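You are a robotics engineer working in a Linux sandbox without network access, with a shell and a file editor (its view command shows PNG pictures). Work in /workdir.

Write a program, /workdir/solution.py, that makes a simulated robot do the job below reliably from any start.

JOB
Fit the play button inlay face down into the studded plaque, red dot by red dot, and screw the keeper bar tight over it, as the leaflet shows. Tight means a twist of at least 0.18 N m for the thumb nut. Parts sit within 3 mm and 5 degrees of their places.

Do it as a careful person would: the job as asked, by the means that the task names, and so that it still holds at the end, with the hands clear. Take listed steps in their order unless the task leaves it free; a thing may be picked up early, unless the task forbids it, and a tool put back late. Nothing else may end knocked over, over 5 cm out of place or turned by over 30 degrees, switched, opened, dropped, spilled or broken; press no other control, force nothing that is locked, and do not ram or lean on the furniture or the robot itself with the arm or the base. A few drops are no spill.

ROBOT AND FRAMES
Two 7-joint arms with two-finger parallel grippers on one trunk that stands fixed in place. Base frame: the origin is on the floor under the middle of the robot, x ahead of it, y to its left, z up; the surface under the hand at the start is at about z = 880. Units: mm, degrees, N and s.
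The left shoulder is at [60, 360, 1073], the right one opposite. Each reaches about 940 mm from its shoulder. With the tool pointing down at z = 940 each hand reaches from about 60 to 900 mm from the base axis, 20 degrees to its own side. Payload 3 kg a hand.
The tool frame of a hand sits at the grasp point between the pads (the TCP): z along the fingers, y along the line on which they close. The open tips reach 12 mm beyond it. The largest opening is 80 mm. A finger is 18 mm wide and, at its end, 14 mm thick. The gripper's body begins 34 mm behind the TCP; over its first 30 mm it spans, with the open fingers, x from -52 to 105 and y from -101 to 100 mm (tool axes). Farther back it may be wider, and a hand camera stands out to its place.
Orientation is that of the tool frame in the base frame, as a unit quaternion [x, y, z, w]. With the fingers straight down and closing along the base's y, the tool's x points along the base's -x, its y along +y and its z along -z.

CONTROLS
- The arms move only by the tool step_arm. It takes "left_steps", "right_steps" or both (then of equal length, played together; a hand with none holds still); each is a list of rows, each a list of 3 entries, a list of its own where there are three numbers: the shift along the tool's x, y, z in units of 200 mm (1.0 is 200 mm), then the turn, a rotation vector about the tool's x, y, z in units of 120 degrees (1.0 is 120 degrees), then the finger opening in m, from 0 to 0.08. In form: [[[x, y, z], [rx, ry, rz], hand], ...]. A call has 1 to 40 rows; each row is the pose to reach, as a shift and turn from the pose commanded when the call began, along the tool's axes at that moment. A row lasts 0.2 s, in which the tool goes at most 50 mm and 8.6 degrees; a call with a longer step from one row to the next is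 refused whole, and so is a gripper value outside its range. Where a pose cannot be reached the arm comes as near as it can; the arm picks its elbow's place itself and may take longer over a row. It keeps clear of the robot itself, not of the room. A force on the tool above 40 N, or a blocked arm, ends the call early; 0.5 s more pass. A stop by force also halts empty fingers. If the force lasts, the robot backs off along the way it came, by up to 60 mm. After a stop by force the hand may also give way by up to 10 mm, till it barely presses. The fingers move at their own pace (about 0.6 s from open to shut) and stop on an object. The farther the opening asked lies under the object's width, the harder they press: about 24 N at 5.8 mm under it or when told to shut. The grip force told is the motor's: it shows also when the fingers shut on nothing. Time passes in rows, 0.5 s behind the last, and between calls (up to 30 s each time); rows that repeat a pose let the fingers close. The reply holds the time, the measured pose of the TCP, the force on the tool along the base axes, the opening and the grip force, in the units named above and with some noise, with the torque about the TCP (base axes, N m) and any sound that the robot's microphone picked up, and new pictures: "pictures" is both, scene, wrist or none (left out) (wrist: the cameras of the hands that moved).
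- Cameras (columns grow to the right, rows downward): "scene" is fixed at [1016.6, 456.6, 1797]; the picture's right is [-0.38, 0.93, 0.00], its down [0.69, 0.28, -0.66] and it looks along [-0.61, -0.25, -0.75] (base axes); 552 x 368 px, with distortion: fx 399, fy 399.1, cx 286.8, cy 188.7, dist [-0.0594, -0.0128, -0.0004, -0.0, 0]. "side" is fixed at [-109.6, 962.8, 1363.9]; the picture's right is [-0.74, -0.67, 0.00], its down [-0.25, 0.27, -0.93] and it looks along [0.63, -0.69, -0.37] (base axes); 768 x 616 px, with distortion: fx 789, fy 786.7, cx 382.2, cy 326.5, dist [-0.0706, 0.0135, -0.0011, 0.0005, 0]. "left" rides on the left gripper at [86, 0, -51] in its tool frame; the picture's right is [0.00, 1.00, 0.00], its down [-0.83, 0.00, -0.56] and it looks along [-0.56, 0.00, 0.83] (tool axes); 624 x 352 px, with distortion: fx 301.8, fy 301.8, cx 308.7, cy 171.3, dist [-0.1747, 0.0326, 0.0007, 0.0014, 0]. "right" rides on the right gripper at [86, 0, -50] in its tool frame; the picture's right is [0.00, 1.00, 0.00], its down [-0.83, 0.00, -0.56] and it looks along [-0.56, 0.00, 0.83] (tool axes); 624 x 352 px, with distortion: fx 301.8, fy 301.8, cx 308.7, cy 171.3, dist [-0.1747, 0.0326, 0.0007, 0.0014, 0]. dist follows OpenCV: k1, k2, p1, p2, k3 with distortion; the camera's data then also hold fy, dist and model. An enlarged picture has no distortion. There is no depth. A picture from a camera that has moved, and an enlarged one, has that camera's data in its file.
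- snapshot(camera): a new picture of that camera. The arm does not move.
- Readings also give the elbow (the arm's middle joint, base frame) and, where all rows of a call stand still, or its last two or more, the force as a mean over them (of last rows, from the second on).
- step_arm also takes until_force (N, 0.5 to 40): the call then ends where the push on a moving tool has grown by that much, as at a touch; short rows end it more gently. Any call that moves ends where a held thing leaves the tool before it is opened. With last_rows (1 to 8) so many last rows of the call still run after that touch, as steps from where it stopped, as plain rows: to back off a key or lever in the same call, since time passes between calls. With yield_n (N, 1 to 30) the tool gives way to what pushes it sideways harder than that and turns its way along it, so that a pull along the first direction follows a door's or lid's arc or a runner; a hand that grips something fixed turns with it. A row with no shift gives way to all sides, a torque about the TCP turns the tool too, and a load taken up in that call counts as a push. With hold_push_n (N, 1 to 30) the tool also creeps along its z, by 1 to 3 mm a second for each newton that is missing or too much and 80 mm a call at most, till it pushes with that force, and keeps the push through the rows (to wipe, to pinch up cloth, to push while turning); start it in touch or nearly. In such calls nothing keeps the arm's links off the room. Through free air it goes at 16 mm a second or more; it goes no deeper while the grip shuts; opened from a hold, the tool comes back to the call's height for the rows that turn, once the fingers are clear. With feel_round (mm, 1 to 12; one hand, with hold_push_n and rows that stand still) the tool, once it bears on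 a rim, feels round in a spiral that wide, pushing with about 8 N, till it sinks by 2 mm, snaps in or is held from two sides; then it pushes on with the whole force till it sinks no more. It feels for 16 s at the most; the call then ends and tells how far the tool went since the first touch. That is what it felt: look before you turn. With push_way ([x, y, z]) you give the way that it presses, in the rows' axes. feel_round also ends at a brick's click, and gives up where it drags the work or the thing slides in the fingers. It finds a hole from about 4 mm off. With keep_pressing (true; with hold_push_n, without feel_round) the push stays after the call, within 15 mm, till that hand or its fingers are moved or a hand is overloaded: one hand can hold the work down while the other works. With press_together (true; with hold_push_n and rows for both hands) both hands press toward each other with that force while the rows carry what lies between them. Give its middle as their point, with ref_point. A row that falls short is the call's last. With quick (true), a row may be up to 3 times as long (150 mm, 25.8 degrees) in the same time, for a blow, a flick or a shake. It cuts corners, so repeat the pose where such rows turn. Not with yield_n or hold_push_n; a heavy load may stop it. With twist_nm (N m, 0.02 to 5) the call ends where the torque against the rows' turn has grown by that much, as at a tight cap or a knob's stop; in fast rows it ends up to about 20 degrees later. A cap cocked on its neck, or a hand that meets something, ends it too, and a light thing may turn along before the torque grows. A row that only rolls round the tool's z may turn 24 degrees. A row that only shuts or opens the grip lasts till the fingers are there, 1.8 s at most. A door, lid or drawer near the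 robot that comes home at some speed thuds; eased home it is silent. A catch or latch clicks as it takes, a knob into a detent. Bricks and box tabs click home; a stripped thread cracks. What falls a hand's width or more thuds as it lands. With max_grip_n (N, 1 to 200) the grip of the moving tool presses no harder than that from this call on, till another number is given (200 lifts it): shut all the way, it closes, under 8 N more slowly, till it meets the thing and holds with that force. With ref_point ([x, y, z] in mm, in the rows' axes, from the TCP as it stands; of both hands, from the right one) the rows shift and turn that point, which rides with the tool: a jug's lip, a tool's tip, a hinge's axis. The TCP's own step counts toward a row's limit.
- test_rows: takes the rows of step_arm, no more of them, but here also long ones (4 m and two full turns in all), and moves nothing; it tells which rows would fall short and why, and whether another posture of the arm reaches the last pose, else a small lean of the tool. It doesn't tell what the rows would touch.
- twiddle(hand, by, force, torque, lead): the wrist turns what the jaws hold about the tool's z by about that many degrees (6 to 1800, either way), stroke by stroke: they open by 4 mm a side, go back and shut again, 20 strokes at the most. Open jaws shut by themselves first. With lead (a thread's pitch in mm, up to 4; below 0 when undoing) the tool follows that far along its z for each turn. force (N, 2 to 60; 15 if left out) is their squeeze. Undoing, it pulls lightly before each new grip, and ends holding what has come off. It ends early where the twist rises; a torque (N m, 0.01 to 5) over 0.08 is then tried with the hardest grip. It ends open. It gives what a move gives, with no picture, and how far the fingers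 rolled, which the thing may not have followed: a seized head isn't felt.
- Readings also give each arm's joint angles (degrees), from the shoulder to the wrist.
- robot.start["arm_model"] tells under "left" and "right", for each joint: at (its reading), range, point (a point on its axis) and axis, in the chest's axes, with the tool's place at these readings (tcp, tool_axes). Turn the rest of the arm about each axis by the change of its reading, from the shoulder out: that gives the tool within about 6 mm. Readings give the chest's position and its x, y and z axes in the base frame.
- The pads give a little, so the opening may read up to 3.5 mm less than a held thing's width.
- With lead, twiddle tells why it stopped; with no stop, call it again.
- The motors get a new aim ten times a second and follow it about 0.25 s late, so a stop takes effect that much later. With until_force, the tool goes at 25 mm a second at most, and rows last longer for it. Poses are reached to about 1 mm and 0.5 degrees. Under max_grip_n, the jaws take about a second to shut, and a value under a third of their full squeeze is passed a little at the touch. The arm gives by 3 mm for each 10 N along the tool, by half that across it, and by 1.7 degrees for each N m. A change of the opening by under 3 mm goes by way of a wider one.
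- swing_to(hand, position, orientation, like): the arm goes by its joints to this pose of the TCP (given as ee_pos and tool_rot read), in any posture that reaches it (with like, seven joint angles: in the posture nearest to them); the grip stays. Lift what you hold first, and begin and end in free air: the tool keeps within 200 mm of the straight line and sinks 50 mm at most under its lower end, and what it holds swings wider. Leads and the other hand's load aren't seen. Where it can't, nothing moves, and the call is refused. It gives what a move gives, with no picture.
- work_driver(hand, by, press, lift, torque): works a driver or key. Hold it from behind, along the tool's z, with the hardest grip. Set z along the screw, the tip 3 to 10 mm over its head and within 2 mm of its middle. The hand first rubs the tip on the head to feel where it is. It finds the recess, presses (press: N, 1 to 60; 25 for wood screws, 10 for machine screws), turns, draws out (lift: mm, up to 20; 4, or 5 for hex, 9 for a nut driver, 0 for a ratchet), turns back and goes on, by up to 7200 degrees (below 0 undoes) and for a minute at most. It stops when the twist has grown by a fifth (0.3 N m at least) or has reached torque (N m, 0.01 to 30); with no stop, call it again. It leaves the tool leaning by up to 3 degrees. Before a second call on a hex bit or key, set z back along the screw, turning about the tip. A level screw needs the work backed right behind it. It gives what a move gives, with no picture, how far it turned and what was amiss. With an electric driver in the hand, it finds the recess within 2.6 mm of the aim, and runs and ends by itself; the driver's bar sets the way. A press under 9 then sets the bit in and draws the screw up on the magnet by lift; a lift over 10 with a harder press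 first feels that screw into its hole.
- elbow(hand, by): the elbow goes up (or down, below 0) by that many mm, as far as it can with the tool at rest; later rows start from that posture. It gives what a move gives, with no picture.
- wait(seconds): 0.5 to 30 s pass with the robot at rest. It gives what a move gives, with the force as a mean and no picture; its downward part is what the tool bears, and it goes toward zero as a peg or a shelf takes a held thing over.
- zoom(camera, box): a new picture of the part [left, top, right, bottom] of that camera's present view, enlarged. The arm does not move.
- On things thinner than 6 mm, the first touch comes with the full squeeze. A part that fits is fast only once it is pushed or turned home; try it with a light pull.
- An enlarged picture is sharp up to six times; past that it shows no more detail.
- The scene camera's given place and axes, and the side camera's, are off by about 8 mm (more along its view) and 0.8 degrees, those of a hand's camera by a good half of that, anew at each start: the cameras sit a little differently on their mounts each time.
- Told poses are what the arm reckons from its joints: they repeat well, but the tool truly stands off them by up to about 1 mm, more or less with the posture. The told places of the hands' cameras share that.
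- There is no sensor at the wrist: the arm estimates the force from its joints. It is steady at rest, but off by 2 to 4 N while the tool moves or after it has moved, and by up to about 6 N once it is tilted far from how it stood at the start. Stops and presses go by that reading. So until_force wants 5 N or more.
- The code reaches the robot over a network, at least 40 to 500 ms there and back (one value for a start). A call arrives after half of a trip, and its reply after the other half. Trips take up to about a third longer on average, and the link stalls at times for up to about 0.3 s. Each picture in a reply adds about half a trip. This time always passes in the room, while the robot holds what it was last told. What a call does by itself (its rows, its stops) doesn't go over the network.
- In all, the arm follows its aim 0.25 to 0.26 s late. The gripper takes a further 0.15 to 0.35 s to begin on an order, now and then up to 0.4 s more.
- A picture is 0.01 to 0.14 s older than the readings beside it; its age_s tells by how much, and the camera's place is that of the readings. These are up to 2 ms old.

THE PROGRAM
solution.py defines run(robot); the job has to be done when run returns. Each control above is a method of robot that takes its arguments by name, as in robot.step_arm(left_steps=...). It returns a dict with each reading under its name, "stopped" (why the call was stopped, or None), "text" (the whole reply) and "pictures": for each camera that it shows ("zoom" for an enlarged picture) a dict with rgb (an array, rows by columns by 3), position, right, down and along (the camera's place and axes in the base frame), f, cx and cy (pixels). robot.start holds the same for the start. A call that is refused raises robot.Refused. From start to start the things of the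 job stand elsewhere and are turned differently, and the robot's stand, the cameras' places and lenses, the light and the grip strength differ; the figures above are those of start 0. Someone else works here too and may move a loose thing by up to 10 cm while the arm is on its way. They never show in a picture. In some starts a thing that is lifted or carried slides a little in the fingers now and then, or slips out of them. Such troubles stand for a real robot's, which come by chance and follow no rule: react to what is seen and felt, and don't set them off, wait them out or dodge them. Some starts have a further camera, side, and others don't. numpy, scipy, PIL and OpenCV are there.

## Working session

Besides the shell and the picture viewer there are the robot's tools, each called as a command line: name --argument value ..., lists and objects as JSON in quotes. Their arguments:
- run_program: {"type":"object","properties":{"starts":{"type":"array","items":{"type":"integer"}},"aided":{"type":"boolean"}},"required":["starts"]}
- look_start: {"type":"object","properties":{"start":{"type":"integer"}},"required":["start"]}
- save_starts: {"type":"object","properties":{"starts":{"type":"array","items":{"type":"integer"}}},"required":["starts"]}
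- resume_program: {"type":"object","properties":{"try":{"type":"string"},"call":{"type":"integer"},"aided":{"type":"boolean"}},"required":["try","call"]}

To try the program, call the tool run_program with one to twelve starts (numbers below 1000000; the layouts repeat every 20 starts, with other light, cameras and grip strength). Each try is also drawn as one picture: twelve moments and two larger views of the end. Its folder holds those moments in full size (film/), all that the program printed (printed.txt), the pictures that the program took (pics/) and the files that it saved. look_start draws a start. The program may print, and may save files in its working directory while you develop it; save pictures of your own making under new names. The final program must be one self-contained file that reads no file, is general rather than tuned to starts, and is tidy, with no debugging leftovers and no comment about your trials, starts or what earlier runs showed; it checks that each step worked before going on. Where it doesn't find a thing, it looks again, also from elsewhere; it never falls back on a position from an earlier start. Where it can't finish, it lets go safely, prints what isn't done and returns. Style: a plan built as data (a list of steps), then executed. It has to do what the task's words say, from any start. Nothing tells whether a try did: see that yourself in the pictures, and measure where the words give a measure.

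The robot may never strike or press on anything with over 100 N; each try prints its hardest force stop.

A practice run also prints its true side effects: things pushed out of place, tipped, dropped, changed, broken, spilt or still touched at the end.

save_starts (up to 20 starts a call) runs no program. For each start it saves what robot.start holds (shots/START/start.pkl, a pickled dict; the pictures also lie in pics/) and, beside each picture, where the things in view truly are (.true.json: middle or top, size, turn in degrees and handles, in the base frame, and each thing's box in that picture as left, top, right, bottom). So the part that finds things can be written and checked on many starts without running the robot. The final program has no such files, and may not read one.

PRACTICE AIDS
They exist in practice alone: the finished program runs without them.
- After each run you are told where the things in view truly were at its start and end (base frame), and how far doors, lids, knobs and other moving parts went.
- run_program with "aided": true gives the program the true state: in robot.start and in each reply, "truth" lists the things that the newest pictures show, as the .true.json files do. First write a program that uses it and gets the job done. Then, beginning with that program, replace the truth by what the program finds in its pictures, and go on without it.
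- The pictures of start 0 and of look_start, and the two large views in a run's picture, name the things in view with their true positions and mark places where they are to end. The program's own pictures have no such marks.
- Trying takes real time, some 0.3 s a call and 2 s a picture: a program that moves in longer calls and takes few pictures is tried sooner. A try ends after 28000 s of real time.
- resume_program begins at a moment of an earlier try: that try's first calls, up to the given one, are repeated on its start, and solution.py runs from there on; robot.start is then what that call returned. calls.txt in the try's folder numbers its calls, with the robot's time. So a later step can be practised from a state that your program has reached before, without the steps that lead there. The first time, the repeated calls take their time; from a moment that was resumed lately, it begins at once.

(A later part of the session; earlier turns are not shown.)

```bash
cd /workdir && wc -l core.py dev.py && cat core.py
```

```text
 1125 core.py
   60 dev.py
 1185 total
"""Fit the play button inlay into the studded plaque and screw the keeper bar tight over it.

Every thing is found with the hand cameras: a colour-and-outline search gives its rough place, and
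a model of its edges, fitted to close pictures, gives its pose. Poses are 4 x 4 matrices in mm.
The plaque's frame lies on its top face in the middle of the pocket, with y along the studs.
The job itself is the list PLAN at the end of the file.
"""
from dataclasses import dataclass
from itertools import product

import cv2
import numpy as np
from numpy.linalg import inv, norm
from scipy.spatial.transform import Rotation

X, Y, Z = np.eye(3)


class Retry(Exception):
    """An attempt went wrong in a way that a new look and a new attempt may mend."""


class Stuck(Exception):
    """A step cannot be finished."""


# ---------------------------------------------------------------------------------------- geometry

def turn(axis, degrees=1.0):
    return cv2.Rodrigues(np.radians(degrees) * np.asarray(axis, float))[0]


def rotvec(R):
    return Rotation.from_matrix(R).as_rotvec(degrees=True)


def pose(at=(0, 0, 0), R=np.eye(3)):
    T = np.eye(4)
    T[:3, :3], T[:3, 3] = R, at
    return T


def place(T):
    return T[:3, 3]


def carry(T, points):
    return np.asarray(points, float) @ T[:3, :3].T + place(T)


def shifted(T, by):
    return pose(place(T) + by, T[:3, :3])


def at_height(T, z):
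    return shifted(T, (z - T[2, 3]) * Z)


def unit(v):
    return v / np.maximum(norm(v, axis=-1, keepdims=True), 1e-9)


def heading(v):
    return np.degrees(np.arctan2(v[1], v[0]))


def wrap(degrees):
    return (degrees + 180) % 360 - 180


def tilt(T):
    return np.degrees(np.arccos(np.clip(T[2, 2], -1, 1)))


def down(yaw, pitch=0.0):
    """The fingers point down. At yaw 0 they close along y; a pitch raises the camera."""
    return turn(Z, yaw) @ turn(Y, 180 + pitch)


def corners(T, half):
    return carry(T, np.array(list(product((-1, 1), repeat=3))) * half)


def patch(half_x, half_y, at=(0, 0, 0), step=2.0):
    xs, ys = (np.linspace(-h, h, int(2 * h / step) + 1) for h in (half_x, half_y))
    return np.array([(x, y, 0) for x in xs for y in ys]) + at


def rim(half_x, half_y, radius, at=(0, 0, 0), face=1, wall=True, step=3.0):
    """Edge points along a rounded rectangle. Each has a place, an outward normal and the normals
    of the two faces that meet there; it shows where one of those faces does."""
    points, normals = [], []
    for quarter in range(4):
        a, b = (half_x, half_y) if quarter % 2 == 0 else (half_y, half_x)
        n, m = round(2 * (b - radius) / step), round(radius * np.pi / 2 / step)
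        along = np.r_[(2 * np.arange(n) + 1) / max(n, 1) - 1, np.ones(m)] * (b - radius)
        angle = np.r_[np.zeros(n), (np.arange(m) + 0.5) / max(m, 1) * np.pi / 2]
        out = np.c_[np.cos(angle), np.sin(angle), 0 * angle]
        core = np.c_[np.full(n + m, a - radius), along, 0 * angle]
        R = turn(Z, 90 * quarter)
        points.append((core + radius * out) @ R.T + at)
        normals.append(out @ R.T)
    points, normals = np.vstack(points), np.vstack(normals)
    flat = np.tile(face * Z, (len(points), 1))
    return np.stack([points, normals, flat, normals if wall else flat], axis=1)


def ring(radius, at=(0, 0, 0), face=1, wall=False, n=16):
    return rim(radius, radius, radius, at, face, wall, 2 * np.pi * radius / n)


def beyond(edges, axis, limit):
    return edges[np.abs(edges[:, 0, axis]) > limit]


# ------------------------------------------------------------------------------ the kit's drawings

@dataclass(eq=False)
class Kind:
    """A part. Its frame lies in its middle, with z up; the fingers close along its y."""
    name: str
    half: tuple             # half its size
    edges: np.ndarray       # for fitting
    outline: np.ndarray     # for the rough search, as is `paint`: (colour, points, weight)
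    paint: list
    yaws: range             # the turns that the rough search tries
    likely: float           # the score from which a place is worth a close look
    leans: list             # the ways it may lie
    spins: range = (0,)     # the turns about z in which it looks the same
    shifts: tuple = (0,)    # where along its x it may be gripped
    clearance: float = 0    # of the finger tips over its foot
    flat: float = 15        # up to this tilt it counts as lying flat


PLAQUE_OUTSIDE = np.vstack([
    rim(89, 73, 2, (-25, 0, 0), step=5),
    beyond(rim(45, 14, 8, wall=False), 0, 30),
    ring(4.4, (36, 32, 0), n=24)])
PLAQUE_POCKET = beyond(rim(27.8, 42.8, 4.5, wall=False), 1, 16)
PLAQUE = Kind(
    "plaque", (70, 80, 5),
    edges=np.vstack([PLAQUE_OUTSIDE, PLAQUE_POCKET, rim(21, 36, 6, (0, 0, -10), wall=False)]),
    outline=np.vstack([PLAQUE_OUTSIDE, PLAQUE_POCKET]),
    paint=[("red", patch(2, 2, (36, 32, 0)), 0.3)],
    yaws=range(-45, 46, 3), likely=0.8, leans=[])

INLAY = Kind(
    "inlay", (42, 27, 6),
    edges=np.vstack([rim(42, 27, 4, 6 * Z), rim(42, 27, 4, -5.5 * Z, -1, step=6),
                     ring(4.4, (32, -19.1, 6), n=24)]),
    outline=rim(42, 27, 4),
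    paint=[("red", patch(2, 2, (32, -19, 0)), 0.5)],
    yaws=range(0, 360, 5), likely=0.88,
    leans=[pose(-6 * Z), pose(-6 * Z, turn(Y, 8)), pose(-6 * Z, turn(Y, -8))],
    clearance=3, flat=30)

BAR = Kind(
    "keeper bar", (70, 10, 4.5),
    edges=np.vstack([rim(70, 9.9, 4, 4.5 * face * Z, face, step=4) for face in (1, -1)]
                    + [ring(3.7, (x, 0, 4.5 * face), face) for x in (-57, 57) for face in (1, -1)]),
    outline=rim(70, 10, 4, step=6),
    paint=[("brown", patch(68, 6), 1.2), ("brown", rim(76, 18, 0)[:, 0], -0.3),
           ("brown", np.vstack([patch(14, 6, (x, 0, 0)) for x in (-88, 88)]), -0.7)],
    yaws=range(0, 180, 3), likely=0.9,
    leans=[pose(y * Y, turn(X, roll)) for roll in range(-60, 91, 30) for y in (-4, 0, 4)],
    spins=(0, 180), shifts=(0, -12, 12, -24, 24), clearance=2, flat=30)

NUT = Kind(
    "thumb nut", (12.8, 12.8, 6.5),
    edges=np.vstack([ring(12.8, 6.5 * Z, 1, True, 40), ring(12.8, -2.5 * Z, -1, True, 40),
                     ring(3.3, 6.5 * Z, n=20), ring(3.3, -6.5 * Z, -1, n=20), ring(7.5, -6.5 * Z, -1, n=24)]),
    outline=rim(12, 12, 12)[:0],
    paint=[("brass", patch(8, 8), 1.5), ("brass", ring(20)[:, 0], -0.8)],
    yaws=range(1), likely=0.55,
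    leans=[pose(R=turn(Z, way) @ turn(Y, lean)) @ pose(-2 * Z) for lean in (0, 25, 50, 75, 105, 130, 155, 180)
           for way in (range(0, 360, 45) if lean % 180 else (0,))],
    spins=range(0, 360, 10), clearance=4, flat=12)
NUT_UPSIDE_DOWN = pose(4 * Z, turn(X, 180))


@dataclass(eq=False)
class Seat:
    """Where a part belongs, in the plaque's frame."""
    kind: Kind
    pose: np.ndarray
    entry: float            # how high over its rest the part meets the pocket or the stud
    play: float             # how far the fingers may open to let go
    thread: float = 0       # how high over the seat it rests until it is screwed down


POCKET = Seat(INLAY, pose(-4 * Z, turn(Z, 90)), entry=10, play=5)
STUDS = Seat(BAR, pose(6.5 * Z, turn(Z, 90)), entry=25, play=12)
RIGHT_STUD, LEFT_STUD = (Seat(NUT, pose((0, y, 17.5)), entry=10, play=9, thread=6) for y in (-57, 57))
PITCH = 1.0                 # of the thread
TWIST = 0.25                # N m, with a margin over the 0.18 that count as tight

BOARD = (pose((-25, 0, -26.5)), (110, 260, 7.5))
FIXTURES = [BOARD,
            (pose((-25, 0, -9.5)), (89, 73, 9.5)),                                   # plaque
            (pose((-25, 0, -14)), (99, 83, 5)),                                      # its fences
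            *[(pose((0, y, 13.5)), (8, 8, 13.5)) for y in (-57, 57)],                # studs
            *[(pose((-25, 175 + y, -15.5)), (30, 4, 3.5)) for y in (-28, 28)]]       # the inlay's rails
RESTS = {INLAY: [(-25, 175, -12), (-25, -170, -19)],                                 # to set a part down
         BAR: [(-80, 0, 0), (-60, -170, -19), (10, -170, -19)],
         NUT: [(-80, 0, 0), (-80, -40, 0), (-80, 40, 0), (-25, -170, -19)]}
LOOKOUTS = [(-25, -130), (-25, 130), (70, -80), (-25, -300), (70, 80), (-70, -30)]
CARRY = 58                  # the TCP's height over the plaque at which a held part clears the studs


# ------------------------------------------------------------------------------------------ vision

class View:
    """A picture from a hand camera. `mount` corrects that camera's told pose in all of its views."""

    def __init__(self, picture, mount):
        self.rgb = np.asarray(picture["rgb"], np.float32)
        self.told = pose(picture["position"], np.array([picture[k] for k in ("right", "down", "along")]).T)
        self.mount = mount
        self.focal = np.array([picture["f"], picture.get("fy", picture["f"])])
        self.middle = np.array([picture["cx"], picture["cy"]]) - 0.5
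        self.size = np.array(self.rgb.shape[1::-1])
        self.bend = picture.get("dist", (0, 0))[:2]
        self.blockers = []
        self.tensors = {}

    @property
    def camera(self):
        return self.told @ self.mount

    def project(self, points):
        camera = self.camera
        local = (points - place(camera)) @ camera[:3, :3]
        xy = local[..., :2] / np.maximum(local[..., 2:], 1)
        r2 = np.minimum((xy ** 2).sum(-1, keepdims=True), 2.5)
        return xy * (1 + self.bend[0] * r2 + self.bend[1] * r2 ** 2) * self.focal + self.middle

    def shows(self, points):
        """Which points are in the picture, and not behind one of the boxes in `blockers`."""
        pixels = self.project(points)
        shown = ((pixels > 3) & (pixels < self.size - 4)).all(-1)
        for box, half in self.blockers:
            back = inv(box)
            eye = carry(back, place(self.camera))
            ray = carry(back, points) - eye + 1e-9
            a, b = (-eye - half) / ray, (half - eye) / ray
            enter, leave = np.minimum(a, b).max(-1), np.maximum(a, b).min(-1)
            shown &= (enter > leave) | (enter > 0.995) | (leave < 0)
        return shown

    def tensor(self, blur):
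        blur = 2 ** (round(2 * np.log2(np.clip(blur, 1, 8))) / 2)
        if blur not in self.tensors:
            self.tensors[blur] = edge_tensor(self.rgb, blur)
        return self.tensors[blur]


FAINT = 0.02                # an edge of this contrast counts half
CELL = 2.0                  # mm to a cell in the rough search


def sample(image, pixels):
    pixels = pixels.astype(np.float32)
    return cv2.remap(image, pixels[..., 0], pixels[..., 1], cv2.INTER_LINEAR, borderMode=cv2.BORDER_REPLICATE)


def edge_tensor(rgb, blur):
    """For each pixel: the squared colour contrast, and that times the cosine and sine of twice its direction."""
    smooth = cv2.GaussianBlur(rgb, (0, 0), blur)
    grey = smooth.mean(2, keepdims=True)
    level = cv2.GaussianBlur(grey, (0, 0), 4 * blur)[..., None] + 15
    gy, gx = (g * blur / level for g in np.gradient(grey + 2.5 * (smooth - grey), axis=(0, 1)))
    return np.dstack([p.mean(2) for p in (gx * gx + gy * gy, gx * gx - gy * gy, 2 * gx * gy)]).astype(np.float32)


def scan(view, kind, middle, span, count=1):
    """Search the level plane round `middle` for a part. Gives (score, pose) of the best places."""
    size = max(np.abs(points).max() for points in [kind.outline[:, 0]] + [p for _, p, _ in kind.paint] if len(points))
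    border = int(1.3 * size / CELL) + 2
    xs, ys = (CELL * np.arange(-n - border, n + border + 1) for n in np.int_(np.array(span) / CELL))
    grid = np.stack(np.meshgrid(xs, ys, [0], indexing="ij"), -1)[:, :, 0] + middle
    density = view.focal[0] / norm(middle - place(view.camera))
    rgb = sample(cv2.GaussianBlur(view.rgb, (0, 0), 0.4 * CELL * density), view.project(grid))
    logs = np.log(rgb + 5)
    red, yellow = logs[..., 0] - logs[..., 1], logs[..., :2].mean(2) - logs[..., 2]
    tensor = edge_tensor(rgb, 1)
    layers = {"brass": np.clip((yellow - red) / 0.8, 0, 1),
              "brown": np.clip((red - 0.35 * yellow) / 0.3, 0, 1) * np.clip(yellow / 0.15, 0, 1),
              "red": np.clip((red - 0.3) / 0.5, 0, 1),
              "cos": tensor[..., 1] / (tensor[..., 0] + 0.03 ** 2),
              "sin": tensor[..., 2] / (tensor[..., 0] + 0.03 ** 2)}
    shown = view.shows(grid)
    scores = []
    for yaw in kind.yaws:
        R = turn(Z, yaw)
        nx, ny, _ = R @ kind.outline[:, 1].T
        terms = [("cos", kind.outline[:, 0], ny ** 2 - nx ** 2), ("sin", kind.outline[:, 0], 2 * nx * ny)]
        kernels = {}
        for layer, points, weight in (terms if len(nx) else []) + kind.paint:
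            kernel = kernels.setdefault(layer, np.zeros((2 * border + 1,) * 2, np.float32))
            cells = np.round((points @ R.T)[:, :2] / CELL).astype(int) + border
            np.add.at(kernel, tuple(cells.T), weight / len(points))
        scores.append(sum(cv2.filter2D(np.float32(layers[layer] * shown), -1, kernel, borderType=cv2.BORDER_CONSTANT)
                          for layer, kernel in kernels.items()))
    inner = (slice(border, -border),) * 2
    best, which, grid = np.max(scores, 0)[inner], np.argmax(scores, 0)[inner], grid[inner]
    found = []
    for _ in range(count):
        cell = np.unravel_index(best.argmax(), best.shape)
        found.append((best[cell], pose(grid[cell], turn(Z, kind.yaws[which[cell]]))))
        best[norm(grid - grid[cell], axis=-1) < 1.5 * kind.half[0]] = -1
    return found


def read_edges(view, edges, T, reach):
    """Seek a model's edges within `reach` mm of where the pose T puts them. Gives for each point
    its place, the way across it, how far off the edge is seen, how clear it is, and how well it agrees."""
    points = carry(T, edges[:, 0])
    out, face, wall = (edges[:, k] @ T[:3, :3].T for k in (1, 2, 3))
    ray = unit(points - place(view.camera))
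    shown = (np.minimum((face * ray).sum(1), (wall * ray).sum(1)) < -0.12) & view.shows(points)
    if shown.sum() < 8:
        return np.zeros((0, 3)), np.zeros((0, 3)), np.zeros(0), np.zeros(0), np.zeros(0)
    points, along = points[shown], np.cross(face, out)[shown]
    pixels, way = view.project(points), unit(np.cross(along, ray[shown]))
    normal = unit(view.project(points + 0.1 * along) - pixels)[:, ::-1] * (1, -1)
    scale = ((view.project(points + way) - pixels) * normal).sum(1)
    density = np.median(np.abs(scale))
    offsets = np.linspace(-1, 1, 21) * max(reach, 2 / density)
    tensor = sample(view.tensor(density * max(reach / 10, 0.2)),
                    pixels[:, None] + (scale[:, None] * offsets)[..., None] * normal[:, None])
    nx, ny = normal.T[..., None]
    across = np.maximum(tensor[..., 1] * (nx ** 2 - ny ** 2) + tensor[..., 2] * 2 * nx * ny, 0)
    clear = (across / (tensor[..., 0] + FAINT ** 2))[:, 1:-1]
    before, here, after = np.sqrt([across[:, :-2], across[:, 1:-1], across[:, 2:]])
    merit = ((here >= before) & (here > after)) * clear * here ** 0.3 * np.exp(-(offsets[1:-1] / offsets[-1]) ** 2)
< truncated lines 340-806 >
...or grip in self.grips(kind, T)),
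                                  key=lambda option: cost(*option))
        self.use(arm)
        arm.grip = width + 12
        self.travel(tool)
        top = corners(T, kind.half)[:, 2].max() if lie == "flat" else T[2, 3] + kind.half[1]
        failed.append(tool)
        if arm.feel((top + 6 + TIP - arm.aim[2, 3]) * Z, 8):
            raise Retry(f"the hand met something over the {kind.name}")
        failed.pop()
        seen = self.confirm(kind, T, 8)
        spin = 0 if kind is NUT else wrap(heading(seen[:3, 0]) - heading(T[:3, 0]))
        tool = pose(place(tool) + place(seen) - place(T), turn(Z, spin) @ tool[:3, :3])
        arm.settle(at_height(tool, arm.aim[2, 3]))
        if arm.feel((tool[2, 3] - arm.aim[2, 3] - 2 * (lie == "on edge")) * Z, 2.5, force=6):
            arm.move(shifted(arm.aim, 0.8 * Z))
            if arm.tool[2, 3] - TIP > top - 2:
                failed.append(tool)
                raise Retry(f"the fingers met something beside the {kind.name}")
        seen = self.confirm(kind, seen, 4)
        arm.take(kind, width)
        arm.held = self.squared(kind, inv(arm.tool) @ seen, lie)
        arm.move(shifted(arm.aim, 12 * Z), step=6)
        self.loose = [(k, P) for k, P in self.loose if k is not kind or norm(place(P) - place(T)) > 25]
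        self.travel(arm.aim)

    @staticmethod
    def squared(kind, held, lie):
        """A part's pose in the tool's frame, once the pads have centred it and set it square."""
        if lie == "on edge":
            z = Y * np.sign(held[1, 2])
            x = X if kind is NUT else unit(held[:3, 0] * (1, 0, 1))
        else:
            z = unit(held[:3, 2] * (1, 0, 1))
            x = np.cross(Y, z) * (1 if kind is NUT else np.sign(np.cross(Y, z) @ held[:3, 0]))
        return pose(place(held) * (1, 0, 1), np.array([x, np.cross(z, x), z]).T)

    def stand_up(self, T):
        """Push the foot of a leaning bar toward what it leans on, till it stands on edge there."""
        push = -unit(T[:3, 2] * (1, 1, 0))
        box = corners(T, BAR.half)
        tip = place(T) - (np.abs((box - place(T)) @ push).max() + 6) * push
        tip[2] = box[:, 2].min() + 3.5
        options = []
        for arm, side in product(self.arms.values(), (1, -1)):
            R = turn(np.cross(Z, push), -14) @ down(heading(push) + 90 * side)
            options.append((arm, pose(tip - R @ (0, 40 * side, TIP), R)))
        arm, tool = min(options, key=lambda o: o[0].strain(o[1]) + 3 * (o[0] is not self.arm))
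        self.use(arm)
        arm.grip = 80
        self.travel(tool)
        if arm.feel((tool[2, 3] - arm.aim[2, 3]) * Z, 6, force=6):
            arm.move(shifted(arm.aim, Z))
        if arm.tool[2, 3] < tool[2, 3] + 4:
            arm.feel(24 * push, 1.5, force=6)
            arm.move(shifted(arm.aim, -4 * push))
        self.travel(arm.aim)

    # ---- putting down

    def set_down(self):
        """Lay the held part flat on a free spot. Gives the pose that it should come to lie in."""
        arm, kind = self.arm, self.arm.load
        part = arm.tool @ arm.held
        lie, lean = self.lie(kind, part), arm.split(arm.tool)[1]
        axis = part[:3, 2] * np.sign(part[2, 2])
        options = []
        for rest, yaw in product(RESTS[kind], (90, -90)):
            yaw += heading(self.plaque[:3, 0])
            ahead = np.degrees(np.arctan2(axis @ turn(Z, lean) @ X, axis[2]))
            before = rotvec(down(lean).T @ arm.tool[:3, :3])[1]
            pitch = 0 if lie == "on edge" else np.clip(before - ahead, -20, 20)
            T = pose(R=down(yaw, pitch)) @ arm.held
            foot = corners(T, kind.half)[:, 2].min()
            tool = pose(carry(self.plaque, rest) - place(T) * (1, 1, 0) - foot * Z, down(yaw, pitch))
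            T = tool @ arm.held
            footprint = carry(pose(carry(self.plaque, rest) + 3 * Z, turn(Z, yaw)), patch(*np.add(kind.half[:2], 8), step=8))
            cost = self.clash(footprint) + arm.strain(tool) + RESTS[kind].index(rest) + abs(wrap(yaw - lean)) / 90
            options.append((cost, tool, T))
        _, tool, T = min(options, key=lambda option: option[0])
        self.travel(tool)
        arm.move(shifted(tool, 12 * Z), step=12)
        arm.feel(-22 * Z, 2, force=6)
        width = arm.opening
        if lie == "on edge":
            way = -unit(T[:3, 2] * (1, 1, 0))
            arm.fingers(width + 32)
            arm.move(at_height(arm.aim, T[2, 3] + kind.half[1] - 4.5 + TIP))
            arm.move(shifted(arm.aim, 27 * way), step=4)
            T = shifted(T, 14 * way)
        else:
            arm.fingers(min(width + 14, 80))
        self.travel(arm.aim)
        return pose(place(T), turn(Z, heading(T[:3, 0])))

    def turn_over(self):
        """Pass a nut that is held upside down to the other hand, which takes it from its other face."""
        giver, taker = self.arm, self.other(self.arm)
        meet = carry(self.plaque, (-60, -110, 280))
        offer = pose(meet, turn(X, 90 * giver.sign) @ down(0))
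        self.travel(pose(meet - 60 * giver.sign * Y, down(0)))
        giver.move(offer)
        self.measure_load()
        R = turn(X, 90 * taker.sign) @ down(90 * taker.sign)
        depth = TIP + NUT.clearance - NUT.half[2]
        nut = giver.tool @ giver.held
        self.arm = taker
        try:
            taker.grip = 46
            ready = pose(place(nut) - R @ ((depth + 100) * Z), R)
            taker.move(at_height(ready, max(taker.aim[2, 3], ready[2, 3])), ready, ready @ pose(70 * Z))
            nut = self.confirm(NUT, nut, 8)
            tool = pose(place(nut) - R @ (depth * Z), R)
            taker.settle(tool @ pose(-20 * Z))
            if taker.feel(R @ (20 * Z), 3, force=6):
                raise Retry("the hands met while passing the nut")
            taker.take(NUT, 2 * NUT.half[1])
            taker.held = self.squared(NUT, inv(taker.tool) @ nut, "flat")
            giver.fingers(46)
        finally:
            spare, self.arm = (giver, taker) if taker.load else (taker, giver)
            spare.fingers(46)
            spare.move(spare.aim @ pose(-90 * Z))
            spare.move(pose((480, -400 * spare.sign, 1250), down(0)))
            self.arm.move(pose(meet, down(self.arm.split(self.arm.aim)[1])))
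        self.travel(at_height(taker.aim, self.plaque[2, 3] + CARRY))

    def well_held(self, seat):
        """Whether the held part can go to its seat as it sits in the fingers."""
        arm, kind = self.arm, seat.kind
        tool = self.seat_tool(arm, seat, arm.held)
        x, _, z = place(arm.held)
        return (norm(arm.split(tool)[0]) < 15 and arm.strain(tool) == 0
                and abs(x) < max(kind.shifts) + 4.5 and z + kind.half[2] > TIP - 0.5)

    def insert(self, seat):
        """Bring the held part down on its seat and let go. False if it needs a new grip first."""
        arm, kind = self.arm, seat.kind
        for attempt in range(4):
            self.travel(self.seat_tool(arm, seat, arm.held))
            self.measure_load()
            if not self.well_held(seat):
                return False
            self.measure_plaque()
            tool = self.seat_tool(arm, seat, arm.held)
            arm.settle(shifted(tool, (seat.entry + 4) * Z))
            arm.feel(-(seat.entry + 8) * Z, 1.5, force=7)
            if attempt and arm.tool[2, 3] > tool[2, 3] + 3:
                arm.send([(0 * Z, 0 * Z)] * 3, arm.aim, hold_push_n=8, feel_round=3)
                arm.aim = arm.tool
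                arm.feel(min(tool[2, 3] - 4 - arm.aim[2, 3], 0) * Z, 1.5, force=7)
            if arm.tool[2, 3] < tool[2, 3] + 3:
                arm.fingers(2 * kind.half[1] + seat.play)
                self.travel(arm.aim)
                return True
            arm.move(shifted(arm.aim, 10 * Z), step=4)
        return False

    def install(self, seat):
        """Find a part for this seat, lay it right if need be, put it in and see that it sits."""
        kind, hint, failed = seat.kind, None, []
        for _ in range(12):
            try:
                T, hint = self.find(kind, hint), None
                if kind is BAR and self.lie(kind, T) == "leaning":
                    self.stand_up(T)
                    hint = pose(place(T), turn(Z, heading(T[:3, 0])))
                    continue
                self.pick(seat, T, failed)
                self.measure_load()
                if kind is NUT and tilt(self.arm.tool @ self.arm.held) > 160:
                    self.turn_over()
                    self.measure_load()
                if not (self.well_held(seat) and self.insert(seat)):
                    hint = self.set_down()
                    continue
                hint = self.plaque @ seat.pose
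                self.measure_plaque()
                offset, error = self.measure_seat(seat, seat.thread)
                if norm(offset - seat.thread * Z) > 2.5 or error > 4:
                    raise Retry(f"the {kind.name} does not sit right")
                self.seated[seat] = shifted(seat.pose, offset)
                return
            except Retry as trouble:
                print(f"{trouble}; trying again")
                hint = self.let_go(hint)
        raise Stuck(f"the {kind.name} could not be put in place")

    def let_go(self, hint=None):
        """Put down whatever is held and raise the hand. Gives where to look for the part."""
        arm = self.arm
        try:
            if arm.load:
                return self.set_down()
        except Retry as trouble:
            print(trouble)
        if arm.grip == 0:
            arm.fingers(min(arm.opening + 10, 80))
        if self.plaque is not None:
            arm.follow([at_height(arm.aim, max(arm.aim[2, 3], self.plaque[2, 3] + CARRY))], 10)
        return hint

    # ---- screwing

    def gap(self, seat):
        """How high a nut stands over its seat, seen from above with the hand that is to turn it."""
        top = self.plaque @ seat.pose
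        poses = {arm: pose(place(top), down(heading(top[:3, 0]) + 90 * arm.sign)) for arm in self.arms.values()}
        self.use(min(poses, key=lambda arm: arm.strain(poses[arm]) + (arm is not self.arm)))
        self.arm.grip = 2 * NUT.half[1] + seat.play
        self.travel(poses[self.arm])
        self.measure_plaque()
        offset, _ = self.measure_seat(seat, self.seated[seat][2, 3] - seat.pose[2, 3])
        self.seated[seat] = shifted(seat.pose, offset)
        return offset[2]

    def screw(self, seat, degrees, rate=23.5):
        """Turn a nut clockwise, stroke by stroke. Gives how far it turned till the twist rose, or None."""
        arm, width = self.arm, 2 * NUT.half[1]
        nut = self.plaque @ pose(place(seat.pose) * (1, 1, 0) + self.seated[seat][2, 3] * Z)
        grip = pose(place(nut) + (TIP + NUT.clearance - NUT.half[2]) * Z, down(arm.easy_yaw(place(nut)) + STROKE / 2))
        self.travel(grip)
        arm.settle(shifted(grip, 16 * Z))
        if arm.feel(-16 * Z, 4):
            raise Retry("the fingers met something beside the nut")
        turned = 0
        while True:
            stroke = min(degrees - turned, STROKE)
            arm.take(NUT, width)
            before = arm.split(arm.tool)[1]
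            stopped = arm.roll(stroke, PITCH * stroke / 360, rate, twist_nm=TWIST)
            turned += before - arm.split(arm.tool)[1] if stopped else stroke
            arm.fingers(width + seat.play)
            if stopped or turned > degrees - 5:
                break
            arm.roll(-stroke)
            arm.settle(shifted(grip, -PITCH * turned / 360 * Z))
        self.seated[seat] = shifted(self.seated[seat], -PITCH * turned / 360 * Z)
        self.travel(arm.aim)
        return turned if stopped else None

    def run_down(self, seat):
        """Run a nut down to just over the bar; tightened alone, it would tip the bar up."""
        for _ in range(5):
            try:
                gap = self.gap(seat)
                if gap < 1.1:
                    return
                self.screw(seat, (gap - 0.7) / PITCH * 360)
            except Retry as trouble:
                print(f"{trouble}; trying again")
                self.let_go()
        raise Stuck("the nut does not run down its stud")

    def tighten(self, seat):
        """Screw a nut down till a slow stroke meets the full twist at once."""
        snug = False
        for _ in range(8):
            try:
                gap = self.gap(seat)
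                if snug and gap < 2.5:
                    turned = self.screw(seat, 60, rate=4)
                    if turned is not None and turned < 30:
                        return
                else:
                    turned = self.screw(seat, (max(gap, 0) + 0.7) / PITCH * 360)
                snug = turned is not None
            except Retry as trouble:
                print(f"{trouble}; trying again")
                self.let_go()
        raise Stuck("the nut does not come tight")

    def check_all(self):
        """Look over the finished work."""
        for seat in list(self.seated):
            for yaw in (45, -45, 90):
                point = place(self.plaque @ seat.pose)
                self.travel(self.vantage(self.arm, point, 170, 0, [self.arm.easy_yaw(point) - self.arm.sign * yaw]))
                try:
                    self.measure_plaque()
                    offset, error = self.measure_seat(seat, 0)
                except Retry:
                    continue
                if norm(offset) < 3 and error < 5:
                    print(f"the {seat.kind.name} sits {norm(offset):.1f} mm and {error:.1f} degrees from its place")
                    break
            else:
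                raise Stuck(f"the {seat.kind.name} is not seen in its place")

    def withdraw(self):
        self.let_go()
        self.arm.grip = 80
        self.park()


PLAN = [
    ("find the plaque", Job.find_plaque),
    ("measure it with the right camera", Job.calibrate, "right"),
    ("measure it with the left camera", Job.calibrate, "left"),
    ("fit the inlay into the pocket", Job.install, POCKET),
    ("lay the keeper bar over the studs", Job.install, STUDS),
    ("put a nut on the right stud", Job.install, RIGHT_STUD),
    ("run the right nut down", Job.run_down, RIGHT_STUD),
    ("put a nut on the left stud", Job.install, LEFT_STUD),
    ("tighten the left nut", Job.tighten, LEFT_STUD),
    ("tighten the right nut", Job.tighten, RIGHT_STUD),
    ("try the left nut again", Job.tighten, LEFT_STUD),
    ("check the work", Job.check_all),
]


def run(robot):
    job = Job(robot)
    for number, (name, action, *arguments) in enumerate(PLAN):
        try:
            action(job, *arguments)
        except (Retry, Stuck, robot.Refused) as trouble:
            print(f"Stopped: {trouble}. Not done:", "; ".join(step[0] for step in PLAN[number:]))
            break
        print("done:", name)
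    try:
        job.withdraw()
    except (Retry, robot.Refused) as trouble:
        print(f"The hand could not be withdrawn: {trouble}")
```

```bash
cd /workdir && cat dev.py && cat runs/009_start0/dbg.txt | head -60 && cat runs/009_start0/calls.txt
```

```text
import sys,os,pickle,traceback,time,shutil,importlib.util
import numpy as np, cv2
shutil.copy('/workdir/core.py','core_used.py')
spec=importlib.util.spec_from_file_location('core','core_used.py'); core=importlib.util.module_from_spec(spec); sys.modules['core']=core; spec.loader.exec_module(core)
from core import *
np.set_printoptions(suppress=True,linewidth=250)
START=int(os.getcwd().split('start')[-1].split('_')[0])
F=open('dbg.txt','w',buffering=1); NOTES=[]; N=[0]; CALL=[0]; TM=[0]
def log(*a): print(*a,file=F)
def note(*a):
    t=' '.join(map(str,a)); log('##',t)
    if not t.startswith('done'): NOTES.append(f'[{TM[0]:.0f}s] '+t)
core.print=note
def who():
    return '>'.join(f.name for f in traceback.extract_stack() if f.filename.endswith('core_used.py') and f.name not in('run','send','follow','polish','<listcomp>','<lambda>'))
def desc(T): return f'{place(T).round(1)} yaw {heading(T[:3,0]):.1f} tilt {tilt(T):.1f}'
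class Proxy:
    def __init__(s,r): s.r=r; s.start=r.start; s.Refused=r.Refused
    def step_arm(s,**k):
        CALL[0]+=1; r=s.r.step_arm(**k); sd='left' if 'left_steps' in k else 'right'; TM[0]=r['t']
        extra=[l[:110] for l in r['text'].split('\n') if not l.startswith(('left','right','chest','t:'))]
        R=Rotation.from_quat(r[sd+'_tool_rot']).as_matrix()
        log(CALL[0],who(),sd[0],r['t'],r[sd+'_ee_pos'],'yaw %.0f tl %.0f'%(heading(-R[:,0]),np.degrees(np.arccos(np.clip(-R[2,2],-1,1)))),'Fz',r[sd+'_ft_force'][2],'op',r[sd+'_opening'],r[sd+'_gripper_force'],'j7',round(r[sd+'_joint angles'][6]),extra or '')
        return r
    def pic(s,r):
        CALL[0]+=1
        if 'truth' in r: log('   TRUE',[(t['name'][-3:],t['centre'],t['yaw'],t['tilt']) for t in r['truth'] if t['name'] in('thumb nut','keeper bar','play button inlay')])
        return r
    def zoom(s,**k): return s.pic(s.r.zoom(**k))
    def snapshot(s,**k): return s.pic(s.r.snapshot(**k))
    def __getattr__(s,n):
        f=getattr(s.r,n)
        def g(**k):
            CALL[0]+=1; r=f(**k); log(CALL[0],n,k,[l[:150] for l in r['text'].split('\n') if not l.startswith(('left','right','chest'))]); return r
        return g
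def overlay(v,edges,T):
    im=np.clip(v.rgb*1.2,0,255).astype(np.uint8)[...,::-1].copy()
    P,_,m,w,s=read_edges(v,edges,T,1)
    for a,q in zip(v.project(P),s): cv2.circle(im,tuple(a.round().astype(int).tolist()),1,(0,255,0) if q>.4 else (255,0,255),-1)
    return im
def keep(views,edges,fit,name,extra):
    N[0]+=1; os.makedirs('fits',exist_ok=True)
    log(f'   FIT{N[0]} c{CALL[0]}',who(),name,desc(fit.pose),'q %.2f s %.0f'%(fit.quality,fit.score))
    cv2.imwrite(f'fits/{N[0]:03d}.jpg',np.hstack([overlay(v,edges,fit.pose) for v in views]))
    pickle.dump(([dict(rgb=v.rgb.astype(np.uint8),told=v.told,mount=v.mount.copy(),focal=v.focal,middle=v.middle,size=v.size,bend=v.bend,blockers=v.blockers) for v in views],name,fit.pose,extra,who()),open(f'fits/{N[0]:03d}.pkl','wb'))
_fp,_rf,_sc=core.fit_part,core.refine,core.scan; depth=[0]
def fp(views,kind,guesses,slack):
    depth[0]+=1; f=_fp(views,kind,guesses,slack); depth[0]-=1; keep(views,kind.edges,f,kind.name,(guesses,slack)); return f
def rf(views,edges,*a,**k):
    f=_rf(views,edges,*a,**k)
    if not depth[0]: keep(views,edges,f,'plaque',a)
    return f
def sc(view,kind,*a):
    r=_sc(view,kind,*a); log('   scan',kind.name,[(round(float(s),2),place(T)[:2].round().tolist(),round(heading(T[:3,0]))) for s,T in r]); return r
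core.fit_part,core.refine,core.scan=fp,rf,sc
def run(robot):
    t=time.process_time()
    try: core.run(Proxy(robot))
    except Exception: NOTES.append(traceback.format_exc()[-700:]); log(traceback.format_exc())
    print('\n'.join(NOTES)); print('t',TM[0],'cpu',round(time.process_time()-t))
1 find_plaque>use>park>travel>move l 2.2 [480.1, 400.1, 1250.3] yaw -0 tl 0 Fz 0.2 op 80.2 0.1 j7 -2 
2 find_plaque>travel>move r 4.4 [607.2, -68.5, 1281.2] yaw -0 tl 14 Fz 0.7 op 80.2 0.0 j7 32 
   TRUE [('lay', [555.0, 195.0, 908.0], -90.0, 0), ('bar', [568.0, -96.0, 899.0], 179.0, 0), ('nut', [555.0, -236.0, 901.0], 50.0, 0), ('nut', [462.0, -227.0, 901.0], -152.0, 0)]
   scan plaque [(1.14, [582.0, 18.0], 0)]
## done: find the plaque
4 calibrate>travel>move r 6.4 [606.1, -66.4, 1279.3] yaw -0 tl 14 Fz 0.4 op 80.2 0.1 j7 32 
   TRUE [('lay', [555.0, 195.0, 908.0], -90.0, 0), ('bar', [568.0, -96.0, 899.0], 179.0, 0), ('nut', [555.0, -236.0, 901.0], 50.0, 0), ('nut', [462.0, -227.0, 901.0], -152.0, 0)]
6 calibrate>travel>move r 7.3 [606.1, -61.8, 1278.7] yaw -0 tl 14 Fz 0.2 op 80.2 0.0 j7 32 
   TRUE [('lay', [555.0, 195.0, 908.0], -90.0, 0), ('bar', [568.0, -96.0, 899.0], 179.0, 0), ('nut', [555.0, -236.0, 901.0], 50.0, 0), ('nut', [462.0, -227.0, 901.0], -152.0, 0)]
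8 calibrate>travel>move r 8.3 [605.1, -60.0, 1278.7] yaw -0 tl 14 Fz 0.1 op 80.2 0.0 j7 32 
## Stopped: row 1 steps farther than a row can; nothing moved. Not done: measure it with the right camera; measure it with the left camera; fit the inlay into the pocket; lay the keeper bar over the studs; put a nut on the right stud; run the right nut down; put a nut on the left stud; tighten the left nut; tighten the right nut; try the left nut again; check the work
10 withdraw>let_go r 9.2 [605.2, -60.1, 1278.5] yaw -0 tl 14 Fz 0.1 op 80.2 0.1 j7 32 
11 withdraw>park>travel>move r 12.4 [480.3, -400.5, 1249.9] yaw -0 tl 0 Fz 0.1 op 80.2 0.1 j7 -4 
1 2.2 s step_arm
2 4.4 s step_arm
3 4.5 s snapshot
4 6.4 s step_arm
5 6.5 s zoom
6 7.3 s step_arm
7 7.4 s zoom
8 8.3 s step_arm
9 9.2 s step_arm
10 12.4 s step_arm
```

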